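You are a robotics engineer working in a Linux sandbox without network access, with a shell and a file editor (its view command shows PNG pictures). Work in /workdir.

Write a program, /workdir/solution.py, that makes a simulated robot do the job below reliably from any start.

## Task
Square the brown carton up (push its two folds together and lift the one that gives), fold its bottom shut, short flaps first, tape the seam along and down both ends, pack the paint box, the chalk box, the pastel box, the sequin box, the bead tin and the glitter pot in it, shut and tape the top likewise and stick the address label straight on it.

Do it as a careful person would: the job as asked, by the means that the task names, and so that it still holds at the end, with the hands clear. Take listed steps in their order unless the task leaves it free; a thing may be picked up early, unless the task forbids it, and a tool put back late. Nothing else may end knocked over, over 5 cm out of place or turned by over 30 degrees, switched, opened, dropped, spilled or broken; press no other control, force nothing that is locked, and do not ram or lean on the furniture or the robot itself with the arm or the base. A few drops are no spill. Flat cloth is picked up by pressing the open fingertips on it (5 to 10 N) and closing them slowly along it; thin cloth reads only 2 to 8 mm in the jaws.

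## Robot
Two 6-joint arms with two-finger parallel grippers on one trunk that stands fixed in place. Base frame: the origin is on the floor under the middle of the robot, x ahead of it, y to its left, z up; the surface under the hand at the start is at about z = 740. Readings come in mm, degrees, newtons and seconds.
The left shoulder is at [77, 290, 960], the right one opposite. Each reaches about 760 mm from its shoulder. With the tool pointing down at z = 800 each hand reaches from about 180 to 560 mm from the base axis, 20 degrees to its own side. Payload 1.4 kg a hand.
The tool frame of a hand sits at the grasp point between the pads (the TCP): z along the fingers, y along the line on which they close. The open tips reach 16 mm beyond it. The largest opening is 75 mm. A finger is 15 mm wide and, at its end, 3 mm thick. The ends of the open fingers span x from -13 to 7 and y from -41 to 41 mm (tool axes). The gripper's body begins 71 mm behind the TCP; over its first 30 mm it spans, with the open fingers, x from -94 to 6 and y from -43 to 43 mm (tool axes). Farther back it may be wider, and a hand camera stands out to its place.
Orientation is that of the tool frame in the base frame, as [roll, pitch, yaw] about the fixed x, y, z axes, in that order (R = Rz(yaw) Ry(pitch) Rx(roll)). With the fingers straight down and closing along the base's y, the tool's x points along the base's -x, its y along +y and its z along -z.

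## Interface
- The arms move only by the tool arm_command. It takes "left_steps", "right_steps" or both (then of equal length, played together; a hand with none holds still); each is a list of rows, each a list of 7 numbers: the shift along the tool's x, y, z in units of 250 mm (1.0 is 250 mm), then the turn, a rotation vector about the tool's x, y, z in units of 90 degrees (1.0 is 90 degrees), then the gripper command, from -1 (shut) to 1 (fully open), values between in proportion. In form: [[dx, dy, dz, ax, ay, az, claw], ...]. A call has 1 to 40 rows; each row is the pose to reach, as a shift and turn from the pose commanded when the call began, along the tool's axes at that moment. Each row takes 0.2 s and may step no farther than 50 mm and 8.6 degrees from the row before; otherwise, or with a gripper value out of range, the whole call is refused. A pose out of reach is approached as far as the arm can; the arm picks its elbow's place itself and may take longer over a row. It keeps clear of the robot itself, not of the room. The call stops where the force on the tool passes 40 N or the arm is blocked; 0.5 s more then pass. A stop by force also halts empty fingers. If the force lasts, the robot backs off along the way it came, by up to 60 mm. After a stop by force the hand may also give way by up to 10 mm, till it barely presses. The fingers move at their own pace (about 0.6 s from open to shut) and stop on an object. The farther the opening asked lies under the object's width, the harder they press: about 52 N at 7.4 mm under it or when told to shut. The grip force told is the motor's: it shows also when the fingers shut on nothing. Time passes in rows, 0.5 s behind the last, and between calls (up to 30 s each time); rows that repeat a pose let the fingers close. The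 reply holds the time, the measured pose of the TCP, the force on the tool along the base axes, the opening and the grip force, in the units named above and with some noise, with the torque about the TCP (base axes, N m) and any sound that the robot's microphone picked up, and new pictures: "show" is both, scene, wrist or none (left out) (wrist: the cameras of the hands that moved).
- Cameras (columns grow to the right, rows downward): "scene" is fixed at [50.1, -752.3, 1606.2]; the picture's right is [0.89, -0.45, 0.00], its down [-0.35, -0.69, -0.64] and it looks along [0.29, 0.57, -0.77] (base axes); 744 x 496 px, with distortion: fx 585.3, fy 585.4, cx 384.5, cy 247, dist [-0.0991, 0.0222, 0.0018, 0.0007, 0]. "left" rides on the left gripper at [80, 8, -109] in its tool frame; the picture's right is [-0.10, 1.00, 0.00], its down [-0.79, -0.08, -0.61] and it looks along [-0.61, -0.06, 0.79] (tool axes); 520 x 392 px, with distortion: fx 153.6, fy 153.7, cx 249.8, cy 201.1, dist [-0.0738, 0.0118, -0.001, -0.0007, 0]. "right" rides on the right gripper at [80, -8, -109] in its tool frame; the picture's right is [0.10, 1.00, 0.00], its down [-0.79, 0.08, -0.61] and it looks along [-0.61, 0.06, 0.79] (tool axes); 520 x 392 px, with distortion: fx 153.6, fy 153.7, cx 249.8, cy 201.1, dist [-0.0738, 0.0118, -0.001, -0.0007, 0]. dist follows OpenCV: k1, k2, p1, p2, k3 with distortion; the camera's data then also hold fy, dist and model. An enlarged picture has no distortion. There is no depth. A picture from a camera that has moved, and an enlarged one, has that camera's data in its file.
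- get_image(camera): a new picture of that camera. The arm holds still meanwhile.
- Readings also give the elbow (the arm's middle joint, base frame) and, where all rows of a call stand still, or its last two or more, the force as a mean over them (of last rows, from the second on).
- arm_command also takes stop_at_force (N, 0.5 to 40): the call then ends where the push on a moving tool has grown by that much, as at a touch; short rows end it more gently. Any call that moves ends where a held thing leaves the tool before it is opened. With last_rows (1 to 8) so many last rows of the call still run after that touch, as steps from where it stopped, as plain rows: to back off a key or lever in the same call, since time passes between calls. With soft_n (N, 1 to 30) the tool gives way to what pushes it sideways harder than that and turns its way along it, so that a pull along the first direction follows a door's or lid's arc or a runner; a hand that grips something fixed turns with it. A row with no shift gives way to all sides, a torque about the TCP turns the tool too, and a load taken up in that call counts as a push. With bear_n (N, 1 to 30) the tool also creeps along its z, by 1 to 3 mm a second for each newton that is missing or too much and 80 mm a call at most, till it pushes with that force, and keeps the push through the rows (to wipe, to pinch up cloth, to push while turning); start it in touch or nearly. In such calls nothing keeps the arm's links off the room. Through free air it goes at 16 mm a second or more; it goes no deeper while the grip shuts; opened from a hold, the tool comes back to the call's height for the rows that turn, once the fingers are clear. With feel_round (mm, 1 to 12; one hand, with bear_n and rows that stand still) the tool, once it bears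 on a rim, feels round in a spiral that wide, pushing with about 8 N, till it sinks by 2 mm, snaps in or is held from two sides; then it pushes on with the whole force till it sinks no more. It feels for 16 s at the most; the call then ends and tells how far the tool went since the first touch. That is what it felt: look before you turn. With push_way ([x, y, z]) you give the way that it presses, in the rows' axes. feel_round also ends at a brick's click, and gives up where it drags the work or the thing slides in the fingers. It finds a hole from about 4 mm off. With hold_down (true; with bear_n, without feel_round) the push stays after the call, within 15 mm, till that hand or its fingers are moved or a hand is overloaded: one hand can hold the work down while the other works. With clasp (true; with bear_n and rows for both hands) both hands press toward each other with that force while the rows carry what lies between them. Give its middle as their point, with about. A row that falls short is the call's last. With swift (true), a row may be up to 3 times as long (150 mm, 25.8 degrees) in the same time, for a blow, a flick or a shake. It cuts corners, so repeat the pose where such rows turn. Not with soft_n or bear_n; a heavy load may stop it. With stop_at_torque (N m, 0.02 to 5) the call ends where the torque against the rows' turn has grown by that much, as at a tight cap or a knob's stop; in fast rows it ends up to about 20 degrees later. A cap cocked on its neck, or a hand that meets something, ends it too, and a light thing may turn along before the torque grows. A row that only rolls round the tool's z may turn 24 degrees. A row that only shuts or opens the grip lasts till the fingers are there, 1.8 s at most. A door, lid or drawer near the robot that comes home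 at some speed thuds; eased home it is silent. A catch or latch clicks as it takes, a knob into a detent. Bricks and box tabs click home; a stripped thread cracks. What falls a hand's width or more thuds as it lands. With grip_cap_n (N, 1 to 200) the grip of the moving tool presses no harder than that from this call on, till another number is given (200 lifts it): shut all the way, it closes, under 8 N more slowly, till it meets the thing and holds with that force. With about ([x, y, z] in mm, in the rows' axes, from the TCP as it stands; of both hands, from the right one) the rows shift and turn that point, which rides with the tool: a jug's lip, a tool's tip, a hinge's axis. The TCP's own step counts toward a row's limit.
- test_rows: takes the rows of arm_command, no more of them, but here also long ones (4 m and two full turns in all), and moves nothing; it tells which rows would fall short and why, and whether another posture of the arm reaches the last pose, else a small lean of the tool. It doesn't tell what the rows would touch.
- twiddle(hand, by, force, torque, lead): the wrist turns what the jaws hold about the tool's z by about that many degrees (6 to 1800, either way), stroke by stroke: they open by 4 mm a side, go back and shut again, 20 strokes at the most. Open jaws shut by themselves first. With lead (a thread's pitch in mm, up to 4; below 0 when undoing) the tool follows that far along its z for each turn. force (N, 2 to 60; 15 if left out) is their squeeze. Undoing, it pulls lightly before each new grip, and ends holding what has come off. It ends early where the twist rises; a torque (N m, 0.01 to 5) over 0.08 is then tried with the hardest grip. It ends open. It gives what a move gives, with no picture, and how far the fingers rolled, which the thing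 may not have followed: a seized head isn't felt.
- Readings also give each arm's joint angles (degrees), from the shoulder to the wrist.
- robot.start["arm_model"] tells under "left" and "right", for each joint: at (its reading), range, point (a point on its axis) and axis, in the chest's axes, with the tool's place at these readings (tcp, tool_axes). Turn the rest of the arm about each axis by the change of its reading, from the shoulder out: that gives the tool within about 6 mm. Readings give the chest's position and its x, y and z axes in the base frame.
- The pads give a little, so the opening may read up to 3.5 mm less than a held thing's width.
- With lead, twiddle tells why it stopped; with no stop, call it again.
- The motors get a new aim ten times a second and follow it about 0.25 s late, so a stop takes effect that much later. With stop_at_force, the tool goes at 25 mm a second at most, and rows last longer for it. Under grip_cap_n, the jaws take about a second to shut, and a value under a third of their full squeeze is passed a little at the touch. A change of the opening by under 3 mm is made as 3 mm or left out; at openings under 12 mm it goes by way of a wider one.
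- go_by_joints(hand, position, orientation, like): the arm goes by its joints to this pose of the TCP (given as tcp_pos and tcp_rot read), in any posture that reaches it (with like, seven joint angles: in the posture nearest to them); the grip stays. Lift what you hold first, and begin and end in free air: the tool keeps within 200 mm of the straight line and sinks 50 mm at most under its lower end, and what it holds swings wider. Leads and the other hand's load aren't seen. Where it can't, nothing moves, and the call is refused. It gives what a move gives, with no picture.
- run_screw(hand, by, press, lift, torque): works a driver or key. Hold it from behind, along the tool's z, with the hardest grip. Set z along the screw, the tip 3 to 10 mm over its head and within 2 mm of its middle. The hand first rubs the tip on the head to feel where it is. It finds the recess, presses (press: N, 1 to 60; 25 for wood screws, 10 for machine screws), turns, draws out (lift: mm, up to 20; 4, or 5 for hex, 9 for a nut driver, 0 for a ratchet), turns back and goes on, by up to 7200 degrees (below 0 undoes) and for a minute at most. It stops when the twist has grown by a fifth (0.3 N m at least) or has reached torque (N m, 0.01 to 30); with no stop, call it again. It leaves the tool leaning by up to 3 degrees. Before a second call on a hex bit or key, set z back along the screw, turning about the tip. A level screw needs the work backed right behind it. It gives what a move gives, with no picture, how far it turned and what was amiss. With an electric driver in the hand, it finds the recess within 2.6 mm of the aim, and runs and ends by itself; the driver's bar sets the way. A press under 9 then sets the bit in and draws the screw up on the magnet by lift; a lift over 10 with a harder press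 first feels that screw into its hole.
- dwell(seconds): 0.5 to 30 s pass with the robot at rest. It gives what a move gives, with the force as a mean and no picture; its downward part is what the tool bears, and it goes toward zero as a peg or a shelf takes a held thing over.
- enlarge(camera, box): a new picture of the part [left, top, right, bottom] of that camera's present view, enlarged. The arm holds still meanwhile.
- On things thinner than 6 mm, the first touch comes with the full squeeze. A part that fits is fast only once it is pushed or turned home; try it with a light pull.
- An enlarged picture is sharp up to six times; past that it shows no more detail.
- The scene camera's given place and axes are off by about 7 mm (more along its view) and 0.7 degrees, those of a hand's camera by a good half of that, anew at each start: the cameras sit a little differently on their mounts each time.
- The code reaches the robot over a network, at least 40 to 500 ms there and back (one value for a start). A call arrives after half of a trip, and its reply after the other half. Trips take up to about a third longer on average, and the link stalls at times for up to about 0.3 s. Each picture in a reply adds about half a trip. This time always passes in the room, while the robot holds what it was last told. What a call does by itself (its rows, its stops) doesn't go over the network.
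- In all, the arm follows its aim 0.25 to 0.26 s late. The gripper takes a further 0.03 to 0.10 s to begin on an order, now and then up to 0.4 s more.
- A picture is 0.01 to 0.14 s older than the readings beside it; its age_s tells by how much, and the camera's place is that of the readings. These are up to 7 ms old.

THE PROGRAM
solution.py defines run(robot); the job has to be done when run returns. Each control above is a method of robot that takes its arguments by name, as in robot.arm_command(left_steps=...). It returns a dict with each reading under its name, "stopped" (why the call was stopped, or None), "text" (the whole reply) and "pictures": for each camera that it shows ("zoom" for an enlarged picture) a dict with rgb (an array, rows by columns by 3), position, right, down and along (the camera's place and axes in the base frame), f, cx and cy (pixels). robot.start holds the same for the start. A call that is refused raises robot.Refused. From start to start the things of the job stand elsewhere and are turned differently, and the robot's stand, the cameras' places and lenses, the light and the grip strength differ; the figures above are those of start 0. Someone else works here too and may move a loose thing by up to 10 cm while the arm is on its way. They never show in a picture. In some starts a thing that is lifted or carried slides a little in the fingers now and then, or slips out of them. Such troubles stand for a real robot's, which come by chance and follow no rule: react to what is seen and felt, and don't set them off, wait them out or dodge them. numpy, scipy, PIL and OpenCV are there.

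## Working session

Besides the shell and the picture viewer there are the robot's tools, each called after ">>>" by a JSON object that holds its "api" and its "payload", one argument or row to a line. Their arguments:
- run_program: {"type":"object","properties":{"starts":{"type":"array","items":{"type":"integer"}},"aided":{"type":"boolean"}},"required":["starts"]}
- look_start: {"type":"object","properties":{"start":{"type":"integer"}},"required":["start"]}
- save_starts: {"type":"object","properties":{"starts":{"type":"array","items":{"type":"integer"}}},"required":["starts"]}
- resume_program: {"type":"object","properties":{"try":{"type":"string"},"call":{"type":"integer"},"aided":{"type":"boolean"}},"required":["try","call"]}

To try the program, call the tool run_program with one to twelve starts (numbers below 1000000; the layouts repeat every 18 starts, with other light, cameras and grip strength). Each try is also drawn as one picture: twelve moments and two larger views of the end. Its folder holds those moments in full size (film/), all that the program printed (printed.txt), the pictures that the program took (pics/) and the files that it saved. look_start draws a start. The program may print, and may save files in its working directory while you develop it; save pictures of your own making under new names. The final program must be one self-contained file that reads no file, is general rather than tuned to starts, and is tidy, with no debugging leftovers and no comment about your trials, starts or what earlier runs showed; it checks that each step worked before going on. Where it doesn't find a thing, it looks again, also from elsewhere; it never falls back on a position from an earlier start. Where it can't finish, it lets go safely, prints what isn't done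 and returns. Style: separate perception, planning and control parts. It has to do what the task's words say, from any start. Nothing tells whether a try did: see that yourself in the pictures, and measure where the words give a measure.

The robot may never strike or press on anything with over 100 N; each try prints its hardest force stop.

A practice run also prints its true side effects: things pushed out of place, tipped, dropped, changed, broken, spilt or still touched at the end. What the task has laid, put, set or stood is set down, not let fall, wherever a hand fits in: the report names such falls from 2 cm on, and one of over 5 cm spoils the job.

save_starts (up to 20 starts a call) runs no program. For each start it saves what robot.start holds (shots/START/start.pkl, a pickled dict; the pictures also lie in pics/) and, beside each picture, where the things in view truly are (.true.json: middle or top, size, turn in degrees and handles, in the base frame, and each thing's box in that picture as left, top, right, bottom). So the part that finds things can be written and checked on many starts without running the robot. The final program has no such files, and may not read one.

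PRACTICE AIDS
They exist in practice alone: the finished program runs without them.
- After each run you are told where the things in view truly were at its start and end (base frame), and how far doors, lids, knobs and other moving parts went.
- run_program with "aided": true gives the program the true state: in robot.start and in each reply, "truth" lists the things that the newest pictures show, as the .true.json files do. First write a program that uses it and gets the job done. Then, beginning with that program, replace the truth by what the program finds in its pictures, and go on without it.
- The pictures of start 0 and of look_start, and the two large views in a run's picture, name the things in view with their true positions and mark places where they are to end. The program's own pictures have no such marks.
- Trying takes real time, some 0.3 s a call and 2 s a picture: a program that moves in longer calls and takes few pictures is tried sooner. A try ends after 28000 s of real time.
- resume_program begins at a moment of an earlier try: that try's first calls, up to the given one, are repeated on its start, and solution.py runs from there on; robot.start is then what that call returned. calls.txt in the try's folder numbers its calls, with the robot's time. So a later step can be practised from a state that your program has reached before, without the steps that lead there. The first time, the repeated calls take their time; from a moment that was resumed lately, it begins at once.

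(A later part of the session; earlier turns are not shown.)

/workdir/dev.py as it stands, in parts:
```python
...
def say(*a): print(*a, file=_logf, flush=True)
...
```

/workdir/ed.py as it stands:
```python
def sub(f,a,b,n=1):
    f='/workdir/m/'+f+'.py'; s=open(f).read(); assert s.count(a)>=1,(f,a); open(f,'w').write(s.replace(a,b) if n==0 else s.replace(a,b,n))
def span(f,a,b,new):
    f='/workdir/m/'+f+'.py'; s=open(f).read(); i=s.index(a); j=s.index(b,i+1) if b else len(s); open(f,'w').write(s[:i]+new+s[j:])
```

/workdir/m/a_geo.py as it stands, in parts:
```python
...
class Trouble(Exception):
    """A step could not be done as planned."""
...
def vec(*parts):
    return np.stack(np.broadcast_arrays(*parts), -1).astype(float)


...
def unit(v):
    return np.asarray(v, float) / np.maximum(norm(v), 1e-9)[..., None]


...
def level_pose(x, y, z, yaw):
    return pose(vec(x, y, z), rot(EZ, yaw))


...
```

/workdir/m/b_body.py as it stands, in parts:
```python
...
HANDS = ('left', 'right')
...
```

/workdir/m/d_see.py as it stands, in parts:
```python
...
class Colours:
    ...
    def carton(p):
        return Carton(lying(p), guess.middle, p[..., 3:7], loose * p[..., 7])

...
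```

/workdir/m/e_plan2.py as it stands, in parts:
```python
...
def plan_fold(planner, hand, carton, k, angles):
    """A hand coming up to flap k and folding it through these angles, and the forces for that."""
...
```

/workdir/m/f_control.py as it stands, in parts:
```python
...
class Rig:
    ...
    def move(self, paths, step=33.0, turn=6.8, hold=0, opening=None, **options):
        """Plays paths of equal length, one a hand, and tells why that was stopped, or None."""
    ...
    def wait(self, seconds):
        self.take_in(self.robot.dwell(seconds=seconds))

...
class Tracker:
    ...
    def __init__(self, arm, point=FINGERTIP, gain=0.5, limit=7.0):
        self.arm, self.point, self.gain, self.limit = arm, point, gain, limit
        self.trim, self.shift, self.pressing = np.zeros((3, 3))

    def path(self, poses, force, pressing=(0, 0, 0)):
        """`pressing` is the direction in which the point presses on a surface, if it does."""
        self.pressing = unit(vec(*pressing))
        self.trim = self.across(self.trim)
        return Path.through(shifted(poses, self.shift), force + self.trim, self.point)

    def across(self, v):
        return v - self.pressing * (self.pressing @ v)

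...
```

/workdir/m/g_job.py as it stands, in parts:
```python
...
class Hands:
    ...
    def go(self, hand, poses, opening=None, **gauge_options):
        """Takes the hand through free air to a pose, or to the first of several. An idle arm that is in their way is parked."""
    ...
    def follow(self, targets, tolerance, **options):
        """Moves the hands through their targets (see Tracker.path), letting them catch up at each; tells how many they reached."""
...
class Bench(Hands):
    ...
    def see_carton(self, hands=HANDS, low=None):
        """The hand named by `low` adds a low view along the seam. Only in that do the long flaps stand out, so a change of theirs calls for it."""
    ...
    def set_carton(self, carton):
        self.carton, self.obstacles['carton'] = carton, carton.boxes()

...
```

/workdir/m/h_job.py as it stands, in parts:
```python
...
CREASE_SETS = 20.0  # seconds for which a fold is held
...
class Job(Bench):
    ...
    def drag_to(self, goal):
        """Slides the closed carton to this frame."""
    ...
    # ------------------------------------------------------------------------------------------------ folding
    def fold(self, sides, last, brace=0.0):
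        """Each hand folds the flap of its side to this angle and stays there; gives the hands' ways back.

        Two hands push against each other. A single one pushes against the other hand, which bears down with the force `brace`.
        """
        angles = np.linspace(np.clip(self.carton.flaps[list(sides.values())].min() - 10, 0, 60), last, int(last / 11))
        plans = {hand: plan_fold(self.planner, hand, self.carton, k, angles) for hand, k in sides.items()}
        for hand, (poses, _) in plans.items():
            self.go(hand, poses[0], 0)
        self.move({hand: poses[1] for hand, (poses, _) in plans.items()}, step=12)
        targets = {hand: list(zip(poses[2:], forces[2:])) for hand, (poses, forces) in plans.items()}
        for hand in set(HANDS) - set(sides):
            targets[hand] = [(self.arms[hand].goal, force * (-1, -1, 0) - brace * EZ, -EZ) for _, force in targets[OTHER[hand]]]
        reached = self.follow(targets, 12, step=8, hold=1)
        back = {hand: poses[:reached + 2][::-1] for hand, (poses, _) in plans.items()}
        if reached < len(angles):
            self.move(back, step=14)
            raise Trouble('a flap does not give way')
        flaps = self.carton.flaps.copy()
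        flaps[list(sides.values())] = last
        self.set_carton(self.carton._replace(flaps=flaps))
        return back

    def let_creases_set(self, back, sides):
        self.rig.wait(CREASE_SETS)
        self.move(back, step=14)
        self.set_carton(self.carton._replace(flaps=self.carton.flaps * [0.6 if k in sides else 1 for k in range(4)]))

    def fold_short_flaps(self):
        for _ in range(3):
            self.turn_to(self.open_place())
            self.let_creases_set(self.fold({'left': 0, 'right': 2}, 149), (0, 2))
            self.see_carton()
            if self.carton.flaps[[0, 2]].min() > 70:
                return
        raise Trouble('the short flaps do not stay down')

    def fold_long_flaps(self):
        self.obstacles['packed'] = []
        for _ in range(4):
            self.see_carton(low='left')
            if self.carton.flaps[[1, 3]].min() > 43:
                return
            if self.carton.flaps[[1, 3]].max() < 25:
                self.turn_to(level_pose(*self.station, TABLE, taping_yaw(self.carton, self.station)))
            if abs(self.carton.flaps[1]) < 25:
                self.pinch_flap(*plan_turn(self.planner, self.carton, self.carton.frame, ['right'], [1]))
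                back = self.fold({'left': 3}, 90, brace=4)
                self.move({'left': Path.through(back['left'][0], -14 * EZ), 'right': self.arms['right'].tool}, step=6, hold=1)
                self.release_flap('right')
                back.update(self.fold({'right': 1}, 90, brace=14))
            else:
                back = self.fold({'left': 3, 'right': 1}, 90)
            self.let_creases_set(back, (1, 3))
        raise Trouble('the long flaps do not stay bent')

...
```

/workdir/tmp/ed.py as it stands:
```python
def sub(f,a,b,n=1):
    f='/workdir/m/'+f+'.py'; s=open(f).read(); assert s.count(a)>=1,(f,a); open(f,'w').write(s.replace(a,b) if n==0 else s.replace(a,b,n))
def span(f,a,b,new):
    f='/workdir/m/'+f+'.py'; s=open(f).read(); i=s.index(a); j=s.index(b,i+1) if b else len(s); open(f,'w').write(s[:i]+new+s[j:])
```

>>> {"api": "resume_program", "payload": {
  "try": "076_start2",
  "call": 143,
  "aided": true
}}

```text
start 2: the program ran to its end; ended at 609 s after 104 calls; force stops 0; side effects: none; picture: runs/077_start2/film.png
truly, at the start (base frame, mm): brown carton middle [382.0, -3.0, 742.0], turned -107.0 degrees; paint box middle [491.0, 204.0, 754.0], turned 76.0 degrees; brown carton inside top [339.0, 10.0, 828.0], turned -107.0 degrees; chalk box middle [339.0, 202.0, 751.0], turned -43.0 degrees; pastel box middle [363.0, 325.0, 750.0], turned -98.0 degrees; sequin box middle [547.0, 358.0, 752.0], turned -8.0 degrees; bead tin middle [655.0, 336.0, 752.0], turned -130.0 degrees; glitter pot middle [263.0, 344.0, 756.0], turned 101.0 degrees; address label middle [668.0, -367.0, 815.0], turned -80.0 degrees; brown carton front bottom flap middle [292.0, 24.0, 742.0], turned to 0.0 degrees (shut 90.0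, open 0.0); brown carton left bottom flap middle [306.0, 57.0, 749.0], turned to 0.0 degrees (shut 90.0, open 0.0); brown carton back bottom flap middle [243.0, -139.0, 752.0], turned to 0.0 degrees (shut 90.0, open 0.0); brown carton left wall middle [392.0, 31.0, 749.0], turned to 2.0 degrees (shut 90.0, open 0.0); brown carton back wall middle [333.0, -166.0, 752.0], turned to 178.0 degrees (shut 90.0, open 0.0); brown carton right bottom flap middle [237.0, -174.0, 745.0], turned to -0.0 degrees (shut 90.0, open 0.0); brown carton right wall middle [323.0, -200.0, 745.0], turned to 2.0 degrees (shut 90.0, open 0.0)
truly, at the end (base frame, mm): brown carton middle [378.0, -63.0, 876.0], turned -52.0 degrees; paint box middle [491.0, 204.0, 754.0], turned 76.0 degrees; brown carton inside top [447.0, -10.0, 921.0], turned -52.0 degrees; chalk box middle [339.0, 206.0, 751.0], turned -41.0 degrees; pastel box middle [363.0, 325.0, 750.0], turned -98.0 degrees; sequin box middle [547.0, 358.0, 752.0], turned -8.0 degrees; bead tin middle [655.0, 336.0, 752.0], turned -130.0 degrees; glitter pot middle [263.0, 344.0, 756.0], turned 101.0 degrees; address label middle [668.0, -367.0, 815.0], turned -80.0 degrees; brown carton front bottom flap middle [379.0, -62.0, 970.0], turned to 1.4 degrees (shut 90.0, open 0.0); brown carton left bottom flap middle [400.0, 49.0, 922.0], turned to 90.7 degrees (shut 90.0, open 0.0); brown carton back bottom flap middle [492.0, 17.0, 952.0], turned to 53.5 degrees (shut 90.0, open 0.0); brown carton right bottom flap middle [498.0, -74.0, 922.0], turned to 91.4 degrees (shut 90.0, open 0.0); brown carton left wall middle [374.0, 84.0, 876.0], turned to 87.8 degrees (shut 90.0, open 0.0); brown carton right wall middle [523.0, -109.0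, 876.0], turned to 87.8 degrees (shut 90.0, open 0.0); brown carton back wall middle [519.0, 38.0, 876.0], turned to 92.2 degrees (shut 90.0, open 0.0)
truly, parts that move: brown carton front bottom flap turns from 90 (shut) to 0 (open) degrees: 0 at the start, -3.7 to 14.1 on the way, 1.4 at the end; brown carton left bottom flap turns from 90 (shut) to 0 (open) degrees: 0 at the start, 0 to 149.3 on the way, 90.7 at the end; brown carton back bottom flap turns from 90 (shut) to 0 (open) degrees: 0 at the start, -3.9 to 90.4 on the way, 53.5 at the end; brown carton left wall turns from 90 (shut) to 0 (open) degrees: 2 at the start, 2 to 105.5 on the way, 87.8 at the end; brown carton back wall turns from 90 (shut) to 0 (open) degrees: 178 at the start, 45 to 178 on the way, 92.2 at the end; brown carton right bottom flap turns from 90 (shut) to 0 (open) degrees: -0 at the start, -0 to 149.9 on the way, 91.4 at the end; brown carton right wall turns from 90 (shut) to 0 (open) degrees: 2 at the start, 2 to 135 on the way, 87.8 at the end; brown carton back top flap turns from 90 (shut) to 0 (open) degrees: 0 at the start, 0 to 0 on the way, 0 at the end
Trying to fold the long bottom flaps: a flap does not give way
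Trying to fold the long bottom flaps: neither arm has room to turn the carton
Trying to fold the long bottom flaps: neither arm has room to turn the carton
Trying to fold the long bottom flaps: neither arm has room to turn the carton
```

```bash
cd /workdir && N=200 ./L "mv 169" | grep -v "fit" | sed -n '1,200p' | awk 'NR<=6 || NR%1==0' | cut -c1-110 | head -100
```

```text
runs/077_start2
 mv 169 r [430 -169 987] err [-1 0 -2] 0d F [1 1 1] w [0 0 0] o 2.5
 mv 170 l [517 37 1058] err [-1 0 2] 0d F [6 1 2] w [0 0 0] o 0.0
 mv 171 l [506 24 998] err [1 1 -2] 1d F [7 2 1] w [0 0 0] o 0.0
 mv 172 l [495 14 994] err [1 2 -2] 0d F [-6 0 -2] w [0 0 0] o 0.0
 mv 172 r [430 -169 986] err [-1 1 -3] 1d F [-1 -2 3] w [0 0 -4] o 2.5
 mv 173 l [482 3 996] err [-2 2 2] 1d F [2 3 2] w [-2 -2 -1] o 0.0
 mv 173 r [429 -168 986] err [-2 1 -1] 1d F [-1 -2 4] w [2 2 -4] o 2.5
 mv 174 l [478 -5 992] err [4 5 3] 1d F [3 4 2] w [-2 -3 -2] o 0.0
 mv 174 r [428 -169 986] err [-2 -0 -0] 1d F [-2 -3 5] w [3 2 -4] o 2.5
 mv 175 l [476 -7 991] err [2 2 2] 1d F [1 4 2] w [-2 -4 -2] o 0.0
 mv 175 r [428 -170 986] err [-3 -1 -0] 2d F [-3 -2 4] w [3 2 -4] o 2.5
 mv 176 l [472 -14 981] err [7 5 -0] 2d F [2 5 3] w [-2 -5 -4] o 0.0
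 mv 176 r [427 -171 985] err [-3 -2 -0] 2d F [-2 -1 6] w [4 2 -4] o 2.5
 mv 177 l [471 -16 980] err [6 3 -2] 1d F [3 4 1] w [-3 -5 -4] o 0.0
 mv 177 r [426 -172 986] err [-4 -3 0] 2d F [-3 -3 6] w [4 2 -4] o 2.5
 mv 178 l [470 -16 979] err [5 2 -3] 1d F [4 6 4] w [-3 -5 -3] o 0.0
 mv 178 r [427 -172 986] err [-4 -3 0] 3d F [-3 -2 7] w [5 2 -4] o 2.5
 mv 179 l [469 -16 978] err [4 2 -3] 1d F [4 6 2] w [-4 -5 -3] o 0.0
 mv 179 r [427 -171 986] err [-4 -2 0] 3d F [-4 -4 6] w [5 2 -4] o 2.5
 mv 180 l [468 -17 979] err [2 1 -3] 1d F [7 5 2] w [-4 -6 -3] o 0.0
 mv 180 r [427 -172 986] err [-4 -2 0] 3d F [-4 -2 7] w [6 3 -4] o 2.5
 mv 181 l [462 -23 973] err [4 2 2] 1d F [3 6 3] w [-4 -5 -4] o 0.0
 mv 181 r [427 -172 986] err [-3 -3 -0] 3d F [-5 -3 5] w [6 2 -4] o 2.5
 mv 182 l [460 -25 971] err [2 1 0] 1d F [3 6 3] w [-5 -6 -4] o 0.0
 mv 182 r [427 -171 986] err [-3 -2 0] 3d F [-6 -4 5] w [7 3 -4] o 2.5
 mv 183 l [453 -32 960] err [0 -1 1] 1d F [1 5 2] w [-4 -5 -5] o 0.0
 mv 183 r [428 -171 986] err [-3 -2 -0] 3d F [-4 -2 6] w [6 2 -4] o 2.5
 mv 184 l [450 -37 947] err [-0 -3 1] 1d F [3 4 5] w [-4 -4 -6] o 0.0
 mv 184 r [429 -172 986] err [-2 -3 0] 3d F [-3 -0 5] w [6 2 -4] o 2.5
 mv 185 l [432 -44 933] err [-16 -8 1] 3d F [-2 1 3] w [-3 -3 -6] o 0.0
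 mv 185 r [433 -168 986] err [2 2 0] 2d F [-3 -1 5] w [6 1 -4] o 2.5
 mv 186 l [433 -42 928] err [-16 -6 -4] 3d F [0 0 5] w [-1 -2 -6] o 0.0
 mv 186 r [433 -167 986] err [3 2 -0] 2d F [-2 -1 5] w [5 1 -4] o 2.5
 mv 187 l [443 -38 928] err [-5 -2 -4] 1d F [2 -2 6] w [-0 -1 -5] o 0.0
 mv 187 r [434 -167 986] err [3 2 -0] 2d F [-1 -1 5] w [5 1 -4] o 2.5
 mv 188 l [445 -36 928] err [-3 -1 -4] 1d F [-3 0 3] w [0 -1 -5] o 0.0
 mv 188 r [434 -167 986] err [3 2 -0] 2d F [-2 -1 4] w [5 1 -4] o 2.5
 mv 189 l [448 -36 928] err [-1 -1 -4] 0d F [-1 1 3] w [1 -0 -4] o 0.0
 mv 189 r [434 -167 986] err [3 2 0] 2d F [-0 -0 6] w [4 1 -4] o 2.5
 mv 190 l [446 -30 926] err [-3 5 -6] 2d F [-1 -0 13] w [0 0 -14] o 0.0
 mv 190 r [433 -167 987] err [-1 -0 1] 0d F [4 4 2] w [0 0 0] o 2.5
 mv 191 r [433 -167 987] err [-1 -0 1] 0d F [1 0 2] w [0 0 0] o 2.5
 mv 192 r [434 -167 986] err [-0 0 0] 0d F [1 1 1] w [0 0 0] o 43.9
 mv 193 r [433 -168 1047] err [-0 -1 0] 0d F [-4 -5 -5] w [0 0 0] o 43.9
 mv 194 r [434 -167 1045] err [-0 0 -1] 0d F [1 1 1] w [0 0 0] o 0.0
 mv 195 r [346 -142 1055] err [0 0 -1] 0d F [1 -2 2] w [0 0 0] o 0.0
 mv 196 r [359 -129 1002] err [-0 -0 2] 0d F [-0 0 2] w [0 0 0] o 0.0
 mv 197 r [368 -117 994] err [-3 -1 -2] 1d F [-4 -1 -2] w [0 0 0] o 0.0
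 mv 197 l [446 -30 926] err [-3 5 -6] 2d F [-0 -0 13] w [0 0 -14] o 0.0
 mv 198 r [369 -118 994] err [-2 -1 -2] 1d F [-1 -0 -0] w [0 0 0] o 0.0
 mv 198 l [449 -35 926] err [0 1 -1] 0d F [0 -0 14] w [0 -1 -14] o 0.0
 mv 199 r [383 -105 997] err [2 1 3] 1d F [0 -3 2] w [3 3 -1] o 0.0
 mv 199 l [434 -44 925] err [-15 -9 -1] 3d F [-1 1 11] w [-2 -3 -14] o 0.0
 mv 200 r [383 -105 997] err [2 1 3] 1d F [-2 -1 -1] w [2 2 -1] o 0.0
 mv 200 l [439 -41 925] err [-10 -6 -0] 2d F [-2 0 13] w [-1 -2 -14] o 0.0
 mv 201 r [383 -105 997] err [2 1 3] 1d F [-0 -1 0] w [2 2 -1] o 0.0
 mv 201 l [446 -39 925] err [-3 -3 -1] 1d F [-5 2 12] w [0 -1 -14] o 0.0
 mv 202 r [388 -97 981] err [-3 -1 -8] 1d F [-2 -3 1] w [2 2 -2] o 0.0
 mv 202 l [446 -38 924] err [-3 -3 -1] 1d F [-0 0 12] w [0 -1 -14] o 0.0
 mv 203 r [389 -97 983] err [-1 -1 -6] 1d F [-5 -2 -0] w [2 2 -1] o 0.0
 mv 203 l [450 -36 923] err [1 -0 -1] 0d F [-2 1 12] w [0 -1 -14] o 0.0
 mv 204 r [390 -96 985] err [-0 -0 -4] 1d F [-3 -3 -0] w [2 2 -0] o 0.0
 mv 204 l [450 -36 923] err [1 -1 -0] 0d F [-0 0 14] w [0 -1 -14] o 0.0
 mv 205 r [394 -91 975] err [-6 -4 -6] 2d F [-5 -4 2] w [2 2 -1] o 0.0
 mv 205 l [450 -36 924] err [1 -1 1] 1d F [1 0 14] w [0 -0 -14] o 0.0
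 mv 206 r [396 -90 977] err [-4 -3 -4] 1d F [-5 -4 2] w [2 3 -1] o 0.0
 mv 206 l [449 -35 924] err [0 -0 0] 1d F [1 -1 15] w [0 -0 -14] o 0.0
 mv 207 r [397 -89 979] err [-2 -2 -2] 1d F [-4 -4 3] w [3 3 -1] o 0.0
 mv 207 l [449 -35 924] err [0 -0 0] 1d F [0 0 15] w [0 -0 -14] o 0.0
 mv 208 r [400 -82 963] err [-6 -3 -8] 2d F [-4 -5 1] w [3 3 -2] o 0.0
 mv 208 l [449 -30 916] err [1 6 -8] 2d F [-2 -0 13] w [0 0 -14] o 0.0
 mv 209 r [401 -82 963] err [-5 -2 -8] 2d F [-3 -4 2] w [3 4 -2] o 0.0
 mv 209 l [449 -31 915] err [-0 4 -2] 2d F [-0 1 15] w [1 -1 -14] o 0.0
 mv 210 r [404 -81 966] err [-3 -1 -5] 1d F [-4 -4 0] w [4 4 -1] o 0.0
 mv 210 l [448 -32 915] err [-1 3 -1] 2d F [-2 2 14] w [1 -1 -14] o 0.0
 mv 211 r [412 -77 977] err [5 3 6] 2d F [-3 -2 0] w [4 4 -1] o 0.0
 mv 211 l [443 -28 899] err [-6 8 -16] 4d F [-2 1 10] w [1 -2 -14] o 0.0
 mv 212 r [412 -77 977] err [6 3 6] 2d F [0 -2 0] w [3 3 -1] o 0.0
 mv 212 l [442 -29 896] err [-7 6 -18] 4d F [2 -1 12] w [1 -3 -14] o 0.0
 mv 213 r [346 -141 1052] err [-0 1 -4] 0d F [-0 2 -2] w [0 0 0] o 0.0
 TROUBLE 213 a flap does not give way 3 ['attempt:1997', 'fold_long_flaps:2247', 'fold:2214']
 mv 214 l [437 -33 969] err [-4 -3 3] 1d F [-10 5 -4] w [0 0 0] o 0.0
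 mv 215 r [346 -140 1121] err [-0 1 -2] 0d F [-1 -0 -1] w [0 0 0] o 0.0
 mv 216 l [438 -32 970] err [-3 -3 4] 1d F [-2 1 -1] w [0 0 0] o 0.0
 mv 217 r [345 -141 1122] err [-1 0 -0] 0d F [-0 -0 -1] w [0 0 0] o 0.0
 mv 218 l [294 70 1013] err [1 -1 1] 0d F [0 -0 1] w [0 0 0] o 0.0
 mv 220 l [313 56 1089] err [-1 0 -0] 0d F [-1 2 -4] w [0 0 0] o 0.0
 mv 222 r [311 -138 1089] err [-0 0 -0] 0d F [-1 -1 -2] w [0 0 0] o 0.0
 SEE 223 carton [447.3 -15.7 37.5] [98 0 90 92] sk 0 | T90 mid [448.5 -12.5 876 ] yaw 37.7 bb:54 fb:1 lb:91 lt
 TROUBLE 223 neither arm has room to turn the carton 3 ['attempt:1997', 'fold_long_flaps:2243', 'plan_turn:132
 mv 224 l [312 56 1161] err [-1 0 1] 0d F [0 0 0] w [0 0 0] o 0.0
 mv 225 r [364 -137 1139] err [3 1 1] 1d F [0 0 0] w [0 0 0] o 0.0
 mv 226 l [312 56 1161] err [-0 0 1] 0d F [-0 1 -1] w [0 0 0] o 0.0
 mv 227 r [364 -137 1139] err [3 1 1] 1d F [-1 0 -1] w [0 0 0] o 0.0
 mv 228 l [328 127 1013] err [-0 -0 1] 0d F [-1 -0 -3] w [0 0 0] o 0.0
 mv 230 l [313 107 1095] err [-1 -0 0] 0d F [-1 1 -2] w [0 0 0] o 0.0
 mv 232 r [328 -93 1091] err [0 0 -1] 0d F [2 0 3] w [0 0 0] o 0.0
 SEE 233 carton [447.6 -12.8 38.4] [96 0 90 93] sk -0 | T90 mid [448.5 -12.5 876 ] yaw 37.7 bb:54 fb:1 lb:91 l
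 TROUBLE 233 neither arm has room to turn the carton 3 ['attempt:1997', 'fold_long_flaps:2243', 'plan_turn:132
```

```bash
cd /workdir && cat > exp/stop1.py <<'E'
def _once(self, name, step):
    try: step(); return True
    except Trouble as t: say('TROUBLE', t); return False
Job.attempt = _once
E
R=76.2:5 U=7 W=196,250 SN=330 ./mk exp/stop1.py
```

```text
resume 076_start2 143
01:33:10
```

>>> {"api": "resume_program", "payload": {
  "try": "076_start2",
  "call": 143,
  "aided": true
}}

```text
start 2: the program ran to its end; ended at 551 s after 109 calls; force stops 0; side effects: order carton back bottom is still touched; picture: runs/078_start2/film.png
truly, at the start (base frame, mm): brown carton middle [382.0, -3.0, 742.0], turned -107.0 degrees; paint box middle [491.0, 204.0, 754.0], turned 76.0 degrees; brown carton inside top [339.0, 10.0, 828.0], turned -107.0 degrees; chalk box middle [339.0, 202.0, 751.0], turned -43.0 degrees; pastel box middle [363.0, 325.0, 750.0], turned -98.0 degrees; sequin box middle [547.0, 358.0, 752.0], turned -8.0 degrees; bead tin middle [655.0, 336.0, 752.0], turned -130.0 degrees; glitter pot middle [263.0, 344.0, 756.0], turned 101.0 degrees; address label middle [668.0, -367.0, 815.0], turned -80.0 degrees; brown carton front bottom flap middle [292.0, 24.0, 742.0], turned to 0.0 degrees (shut 90.0, open 0.0); brown carton left bottom flap middle [306.0, 57.0, 749.0], turned to 0.0 degrees (shut 90.0, open 0.0); brown carton back bottom flap middle [243.0, -139.0, 752.0], turned to 0.0 degrees (shut 90.0, open 0.0); brown carton left wall middle [392.0, 31.0, 749.0], turned to 2.0 degrees (shut 90.0, open 0.0); brown carton back wall middle [333.0, -166.0, 752.0], turned to 178.0 degrees (shut 90.0, open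 0.0); brown carton right bottom flap middle [237.0, -174.0, 745.0], turned to -0.0 degrees (shut 90.0, open 0.0); brown carton right wall middle [323.0, -200.0, 745.0], turned to 2.0 degrees (shut 90.0, open 0.0)
truly, at the end (base frame, mm): brown carton middle [393.0, -38.0, 876.0], turned -59.0 degrees; paint box middle [491.0, 204.0, 754.0], turned 76.0 degrees; brown carton inside top [468.0, 7.0, 920.0], turned -59.0 degrees; chalk box middle [339.0, 206.0, 751.0], turned -41.0 degrees; pastel box middle [363.0, 325.0, 750.0], turned -98.0 degrees; sequin box middle [547.0, 358.0, 752.0], turned -8.0 degrees; bead tin middle [655.0, 336.0, 752.0], turned -130.0 degrees; glitter pot middle [263.0, 344.0, 756.0], turned 101.0 degrees; address label middle [668.0, -367.0, 815.0], turned -80.0 degrees; brown carton back bottom flap middle [509.0, 24.0, 925.0], turned to 90.3 degrees (shut 90.0, open 0.0); brown carton right bottom flap middle [511.0, -63.0, 921.0], turned to 91.7 degrees (shut 90.0, open 0.0); brown carton front bottom flap middle [395.0, -36.0, 970.0], turned to 1.4 degrees (shut 90.0, open 0.0); brown carton left bottom flap middle [428.0, 71.0, 921.0], turned to 91.1 degrees (shut 90.0, open 0.0); brown carton back wall middle [545.0, 45.0, 874.0], turned to 92.3 degrees (shut 90.0, open 0.0); brown carton right wall middle [531.0, -101.0, 875.0], turned to 87.7 degrees (shut 90.0, open 0.0); brown carton left wall middle [407.0, 109.0, 875.0], turned to 87.7 degrees (shut 90.0, open 0.0)
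truly, parts that move: brown carton front bottom flap turns from 90 (shut) to 0 (open) degrees: 0 at the start, -1.4 to 13 on the way, 1.4 at the end; brown carton left bottom flap turns from 90 (shut) to 0 (open) degrees: 0 at the start, 0 to 91.2 on the way, 91.1 at the end; brown carton back bottom flap turns from 90 (shut) to 0 (open) degrees: 0 at the start, -1.5 to 90.3 on the way, 90.3 at the end; brown carton left wall turns from 90 (shut) to 0 (open) degrees: 2 at the start, 2 to 92.1 on the way, 87.7 at the end; brown carton back wall turns from 90 (shut) to 0 (open) degrees: 178 at the start, 87.9 to 178 on the way, 92.3 at the end; brown carton right bottom flap turns from 90 (shut) to 0 (open) degrees: -0 at the start, -0 to 91.7 on the way, 91.7 at the end; brown carton right wall turns from 90 (shut) to 0 (open) degrees: 2 at the start, 2 to 92.1 on the way, 87.7 at the end; brown carton left top flap turns from 90 (shut) to 0 (open) degrees: 0 at the start, 0 to 0 on the way, 0 at the end
```

```bash
cd /workdir && N=200 ./L "mv 196" | grep -v "fit" | cut -c1-130 | head -60; ./show 4 0.42
```

```text
runs/078_start2
 mv 196 r [389 -99 983] err [-3 -1 -7] 1d F [-2 -2 0] w [2 2 -2] o 0.0
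 mv 196 l [448 -39 924] err [-2 -2 -1] 0d F [2 -0 14] w [0 -1 -14] o 0.0
 W 197 T91 mid [445 -40 875] yaw 47.7 bb:90 fb:6 lb:91 lw:88 rb:91
 mv 200 r [390 -98 984] err [-2 -1 -6] 1d F [-2 -2 0] w [2 2 -1] o 0.0
 mv 200 l [449 -38 924] err [-1 -2 -0] 0d F [0 1 14] w [0 -1 -14] o 0.0
 W 201 T91 mid [446 -39 874] yaw 47.7 bb:90 fb:6 ft:-2 lb:91 lw:88 rb:91
 mv 204 r [391 -97 986] err [-1 -0 -4] 1d F [-3 -2 -0] w [2 2 -1] o 0.0
 mv 204 l [450 -38 923] err [0 -1 -0] 0d F [1 0 14] w [0 -0 -14] o 0.0
 W 205 T91 mid [446 -39 874] yaw 47.7 bb:90 fb:7 ft:-2 lb:91 lw:88 rb:91
 mv 208 r [395 -93 974] err [-5 -5 -7] 2d F [-5 -5 2] w [2 2 -1] o 0.0
 mv 208 l [452 -37 924] err [2 0 0] 1d F [1 -1 16] w [0 -0 -14] o 0.0
 W 209 T92 mid [447 -38 875] yaw 47.7 bb:90 fb:12 ft:-1 lb:91 lw:88 rb:91
 mv 212 r [396 -92 976] err [-4 -3 -5] 2d F [-4 -4 1] w [3 3 -1] o 0.0
 mv 212 l [452 -37 924] err [2 0 0] 0d F [0 1 14] w [0 -0 -14] o 0.0
 W 213 T92 mid [447 -37.5 875 ] yaw 47.5 bb:90 fb:13 ft:-1 lb:91 lw:88 rb:91
 mv 216 r [399 -89 980] err [-1 -1 -1] 0d F [-6 -5 1] w [3 3 -1] o 0.0
 mv 216 l [451 -37 925] err [1 0 1] 0d F [-0 1 14] w [-0 -0 -14] o 0.0
 W 217 T92 mid [448 -36.5 876 ] yaw 47.5 bb:90 fb:13 ft:-1 lb:91 lw:88 rb:91
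 mv 220 r [401 -82 963] err [-6 -1 -8] 2d F [-4 -5 1] w [3 3 -2] o 0.0
 mv 220 l [450 -31 915] err [-0 6 -9] 2d F [1 1 13] w [0 0 -14] o 0.0
 W 221 T92 mid [455 -22 876] yaw 43.7 bb:90 fb:9 ft:-1 lb:91 lw:88 rb:91
 mv 224 r [402 -82 965] err [-5 -1 -6] 2d F [-6 -4 -0] w [4 3 -2] o 0.0
 mv 224 l [449 -33 915] err [-1 4 -2] 2d F [-2 1 14] w [0 -1 -14] o 0.0
 W 225 T92 mid [455 -22 876] yaw 43.7 bb:90 fb:10 lb:91 lw:88 rb:91
 mv 228 r [405 -82 968] err [-2 -1 -3] 1d F [-4 -4 1] w [4 4 -1] o 0.0
 mv 228 l [449 -33 914] err [-1 4 -1] 1d F [-1 1 14] w [0 -1 -14] o 0.0
 W 229 T93 mid [456 -21.5 876 ] yaw 43.5 bb:90 fb:10 lb:91 lw:88 rb:91
 mv 232 r [413 -74 957] err [0 2 -2] 0d F [-2 -2 -0] w [4 3 -2] o 0.0
 mv 232 l [448 -26 895] err [-2 10 -19] 4d F [-2 0 11] w [1 -1 -14] o 0.0
 W 233 T91 mid [469 4.5 875 ] yaw 30.7 bb:90 fb:2 lb:91 lw:88 rb:92
 mv 236 r [413 -75 957] err [1 1 -2] 0d F [-2 -2 -1] w [3 3 -1] o 0.0
 mv 236 l [448 -28 895] err [-2 9 -19] 4d F [-4 3 11] w [1 -3 -14] o 0.0
 W 237 T91 mid [469 4.5 875 ] yaw 30.7 bb:90 fb:2 lb:91 lw:88 rb:92
 mv 240 r [413 -75 957] err [1 1 -2] 0d F [-3 -1 -1] w [3 2 -1] o 0.0
 mv 240 l [448 -28 895] err [-2 9 -19] 4d F [-4 4 10] w [2 -4 -14] o 0.0
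 W 241 T91 mid [469 4.5 875 ] yaw 30.7 bb:90 fb:2 lb:91 lw:88 rb:92
 mv 244 r [413 -75 957] err [1 1 -2] 0d F [-4 -2 -1] w [3 2 -0] o 0.0
 mv 244 l [448 -28 895] err [-2 9 -19] 4d F [-8 6 10] w [2 -5 -14] o 0.0
 W 245 T91 mid [469 4.5 875 ] yaw 30.7 bb:90 fb:2 lb:91 lw:88 rb:92
 mv 248 r [414 -75 957] err [1 0 -2] 0d F [-1 -1 -1] w [2 1 -0] o 0.0
 mv 248 l [448 -29 895] err [-2 8 -19] 4d F [-7 7 11] w [2 -7 -14] o 0.0
 W 249 T91 mid [469 4 875] yaw 30.6 bb:90 fb:2 lb:91 lw:88 rb:92
 mv 252 r [347 -143 1053] err [-0 0 -3] 1d F [-1 0 -3] w [0 0 0] o 0.0
TROUBLE a flap does not give way
== end call 252 t 551 real 183 views 7
14
```

View /workdir/tmp/a.png

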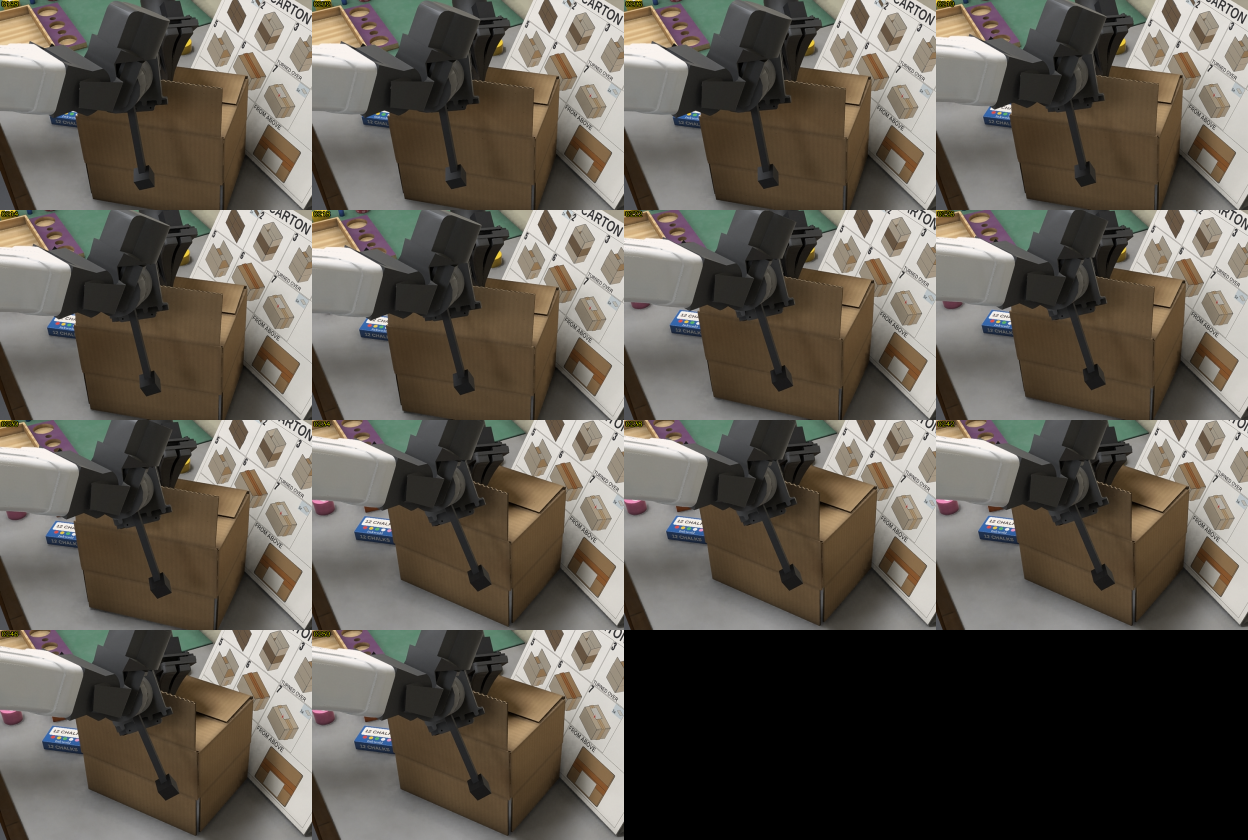

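```bash
cd /workdir
./py - <<'E'
from ed import *
span('h_job',"    def fold(self, sides","    def fold_short_flaps",'''    def fold(self, sides, last):
        """Folds two opposite flaps to this angle, one with each hand so that the pushes cancel, and holds them till the creases set."""
        sides = dict(zip(HANDS, sides))
        angles = np.linspace(np.clip(self.carton.flaps[list(sides.values())].min() - 10, 0, 60), last, int(last / 11))
        plans = {hand: plan_fold(self.planner, hand, self.carton, k, angles) for hand, k in sides.items()}
        for hand, (poses, _) in plans.items():
            self.go(hand, poses[0], 0)
        self.move({hand: poses[1] for hand, (poses, _) in plans.items()}, step=12)
        reached = self.follow({hand: zip(poses[2:], forces[2:]) for hand, (poses, forces) in plans.items()}, 12, step=8, hold=1)
        if reached == len(angles):
            self.rig.wait(CREASE_SETS)
        self.move({hand: poses[:reached + 2][::-1] for hand, (poses, _) in plans.items()}, step=14)
        flaps = self.carton.flaps.copy()
        flaps[list(sides.values())] = 0.6 * angles[max(reached - 1, 0)]
        self.set_carton(self.carton._replace(flaps=flaps))

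''')
sub('h_job',"self.let_creases_set(self.fold({'left': 0, 'right': 2}, 149), (0, 2))","self.fold((0, 2), 149)")
span('h_job',"            if abs(self.carton.flaps[1]) < 25:","        raise Trouble('the long flaps do not stay bent')","            self.fold((3, 1), 90)\n")
sub('f_control','''        self.trim, self.shift, self.pressing = np.zeros((3, 3))
''','''        self.trim, self.shift, self.pressing, self.force = np.zeros((4, 3))
''')
sub('f_control','''        """`pressing` is the direction in which the point presses on a surface, if it does."""
        self.pressing = unit(vec(*pressing))
        self.trim = self.across(self.trim)
''','''        """`pressing` is the direction in which the point presses on a surface, if it does. The trim turns with the force."""
        self.trim = self.trim + np.cross(np.cross(unit(self.force), unit(force)), self.trim)
        self.pressing, self.force = unit(pressing), force
        self.trim = self.across(self.trim)
''')
E
cat > exp/dragtest.py <<'E'
def experiment(job):
    job.see_carton()
    job.drag_to(job.carton.frame @ level_pose(0,-40,0,-30))
E
R=76.2:5 U=7 ./mk exp/dragtest.py
```

```text
resume 076_start2 143
01:37:57
```

>>> {"api": "resume_program", "payload": {
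  "try": "076_start2",
  "call": 143,
  "aided": true
}}

```text
start 2: the program ran to its end; ended at 908 s after 207 calls; force stops 0; side effects: none; picture: runs/079_start2/film.png
truly, at the start (base frame, mm): brown carton middle [382.0, -3.0, 742.0], turned -107.0 degrees; paint box middle [491.0, 204.0, 754.0], turned 76.0 degrees; brown carton inside top [339.0, 10.0, 828.0], turned -107.0 degrees; chalk box middle [339.0, 202.0, 751.0], turned -43.0 degrees; pastel box middle [363.0, 325.0, 750.0], turned -98.0 degrees; sequin box middle [547.0, 358.0, 752.0], turned -8.0 degrees; bead tin middle [655.0, 336.0, 752.0], turned -130.0 degrees; glitter pot middle [263.0, 344.0, 756.0], turned 101.0 degrees; address label middle [668.0, -367.0, 815.0], turned -80.0 degrees; brown carton front bottom flap middle [292.0, 24.0, 742.0], turned to 0.0 degrees (shut 90.0, open 0.0); brown carton left bottom flap middle [306.0, 57.0, 749.0], turned to 0.0 degrees (shut 90.0, open 0.0); brown carton back bottom flap middle [243.0, -139.0, 752.0], turned to 0.0 degrees (shut 90.0, open 0.0); brown carton left wall middle [392.0, 31.0, 749.0], turned to 2.0 degrees (shut 90.0, open 0.0); brown carton back wall middle [333.0, -166.0, 752.0], turned to 178.0 degrees (shut 90.0, open 0.0); brown carton right bottom flap middle [237.0, -174.0, 745.0], turned to -0.0 degrees (shut 90.0, open 0.0); brown carton right wall middle [323.0, -200.0, 745.0], turned to 2.0 degrees (shut 90.0, open 0.0)
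truly, at the end (base frame, mm): brown carton middle [388.0, -115.0, 876.0], turned -64.0 degrees; paint box middle [491.0, 204.0, 754.0], turned 76.0 degrees; brown carton inside top [466.0, -77.0, 921.0], turned -64.0 degrees; chalk box middle [339.0, 206.0, 751.0], turned -41.0 degrees; pastel box middle [363.0, 325.0, 750.0], turned -98.0 degrees; sequin box middle [547.0, 358.0, 752.0], turned -8.0 degrees; bead tin middle [655.0, 336.0, 752.0], turned -130.0 degrees; glitter pot middle [263.0, 344.0, 756.0], turned 101.0 degrees; address label middle [668.0, -367.0, 815.0], turned -80.0 degrees; brown carton left bottom flap middle [432.0, -10.0, 923.0], turned to 90.9 degrees (shut 90.0, open 0.0); brown carton right bottom flap middle [503.0, -151.0, 922.0], turned to 91.2 degrees (shut 90.0, open 0.0); brown carton front bottom flap middle [427.0, -96.0, 927.0], turned to 90.3 degrees (shut 90.0, open 0.0); brown carton left wall middle [415.0, 30.0, 876.0], turned to 87.8 degrees (shut 90.0, open 0.0); brown carton right wall middle [520.0, -190.0, 876.0], turned to 87.8 degrees (shut 90.0, open 0.0); brown carton back bottom flap middle [508.0, -64.0, 927.0], turned to 90.1 degrees (shut 90.0, open 0.0); brown carton back wall middle [547.0, -46.0, 876.0], turned to 92.2 degrees (shut 90.0, open 0.0)
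truly, parts that move: brown carton front bottom flap turns from 90 (shut) to 0 (open) degrees: 0 at the start, -1.4 to 90.3 on the way, 90.3 at the end; brown carton left bottom flap turns from 90 (shut) to 0 (open) degrees: 0 at the start, 0 to 91.2 on the way, 90.9 at the end; brown carton back bottom flap turns from 90 (shut) to 0 (open) degrees: 0 at the start, -1.5 to 90.3 on the way, 90.1 at the end; brown carton left wall turns from 90 (shut) to 0 (open) degrees: 2 at the start, 2 to 92.1 on the way, 87.8 at the end; brown carton back wall turns from 90 (shut) to 0 (open) degrees: 178 at the start, 87.9 to 178 on the way, 92.2 at the end; brown carton right bottom flap turns from 90 (shut) to 0 (open) degrees: -0 at the start, -0 to 91.5 on the way, 91.2 at the end; brown carton right wall turns from 90 (shut) to 0 (open) degrees: 2 at the start, 2 to 92.1 on the way, 87.8 at the end; brown carton left top flap turns from 90 (shut) to 0 (open) degrees: 0 at the start, 0 to 0 on the way, 0 at the end
EXC  in experiment
    job.drag_to(job.carton.frame @ level_pose(0,-40,0,-30))
    ~~~~~~~~~~~^^^^^^^^^^^^^^^^^^^^^^^^^^^^^^^^^^^^^^^^^^^^
  File "solution.py", line 2195, in drag_to
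    raise Trouble('the carton could not be slid into place')
<run_path>.Trouble: the carton could not be slid into place
```

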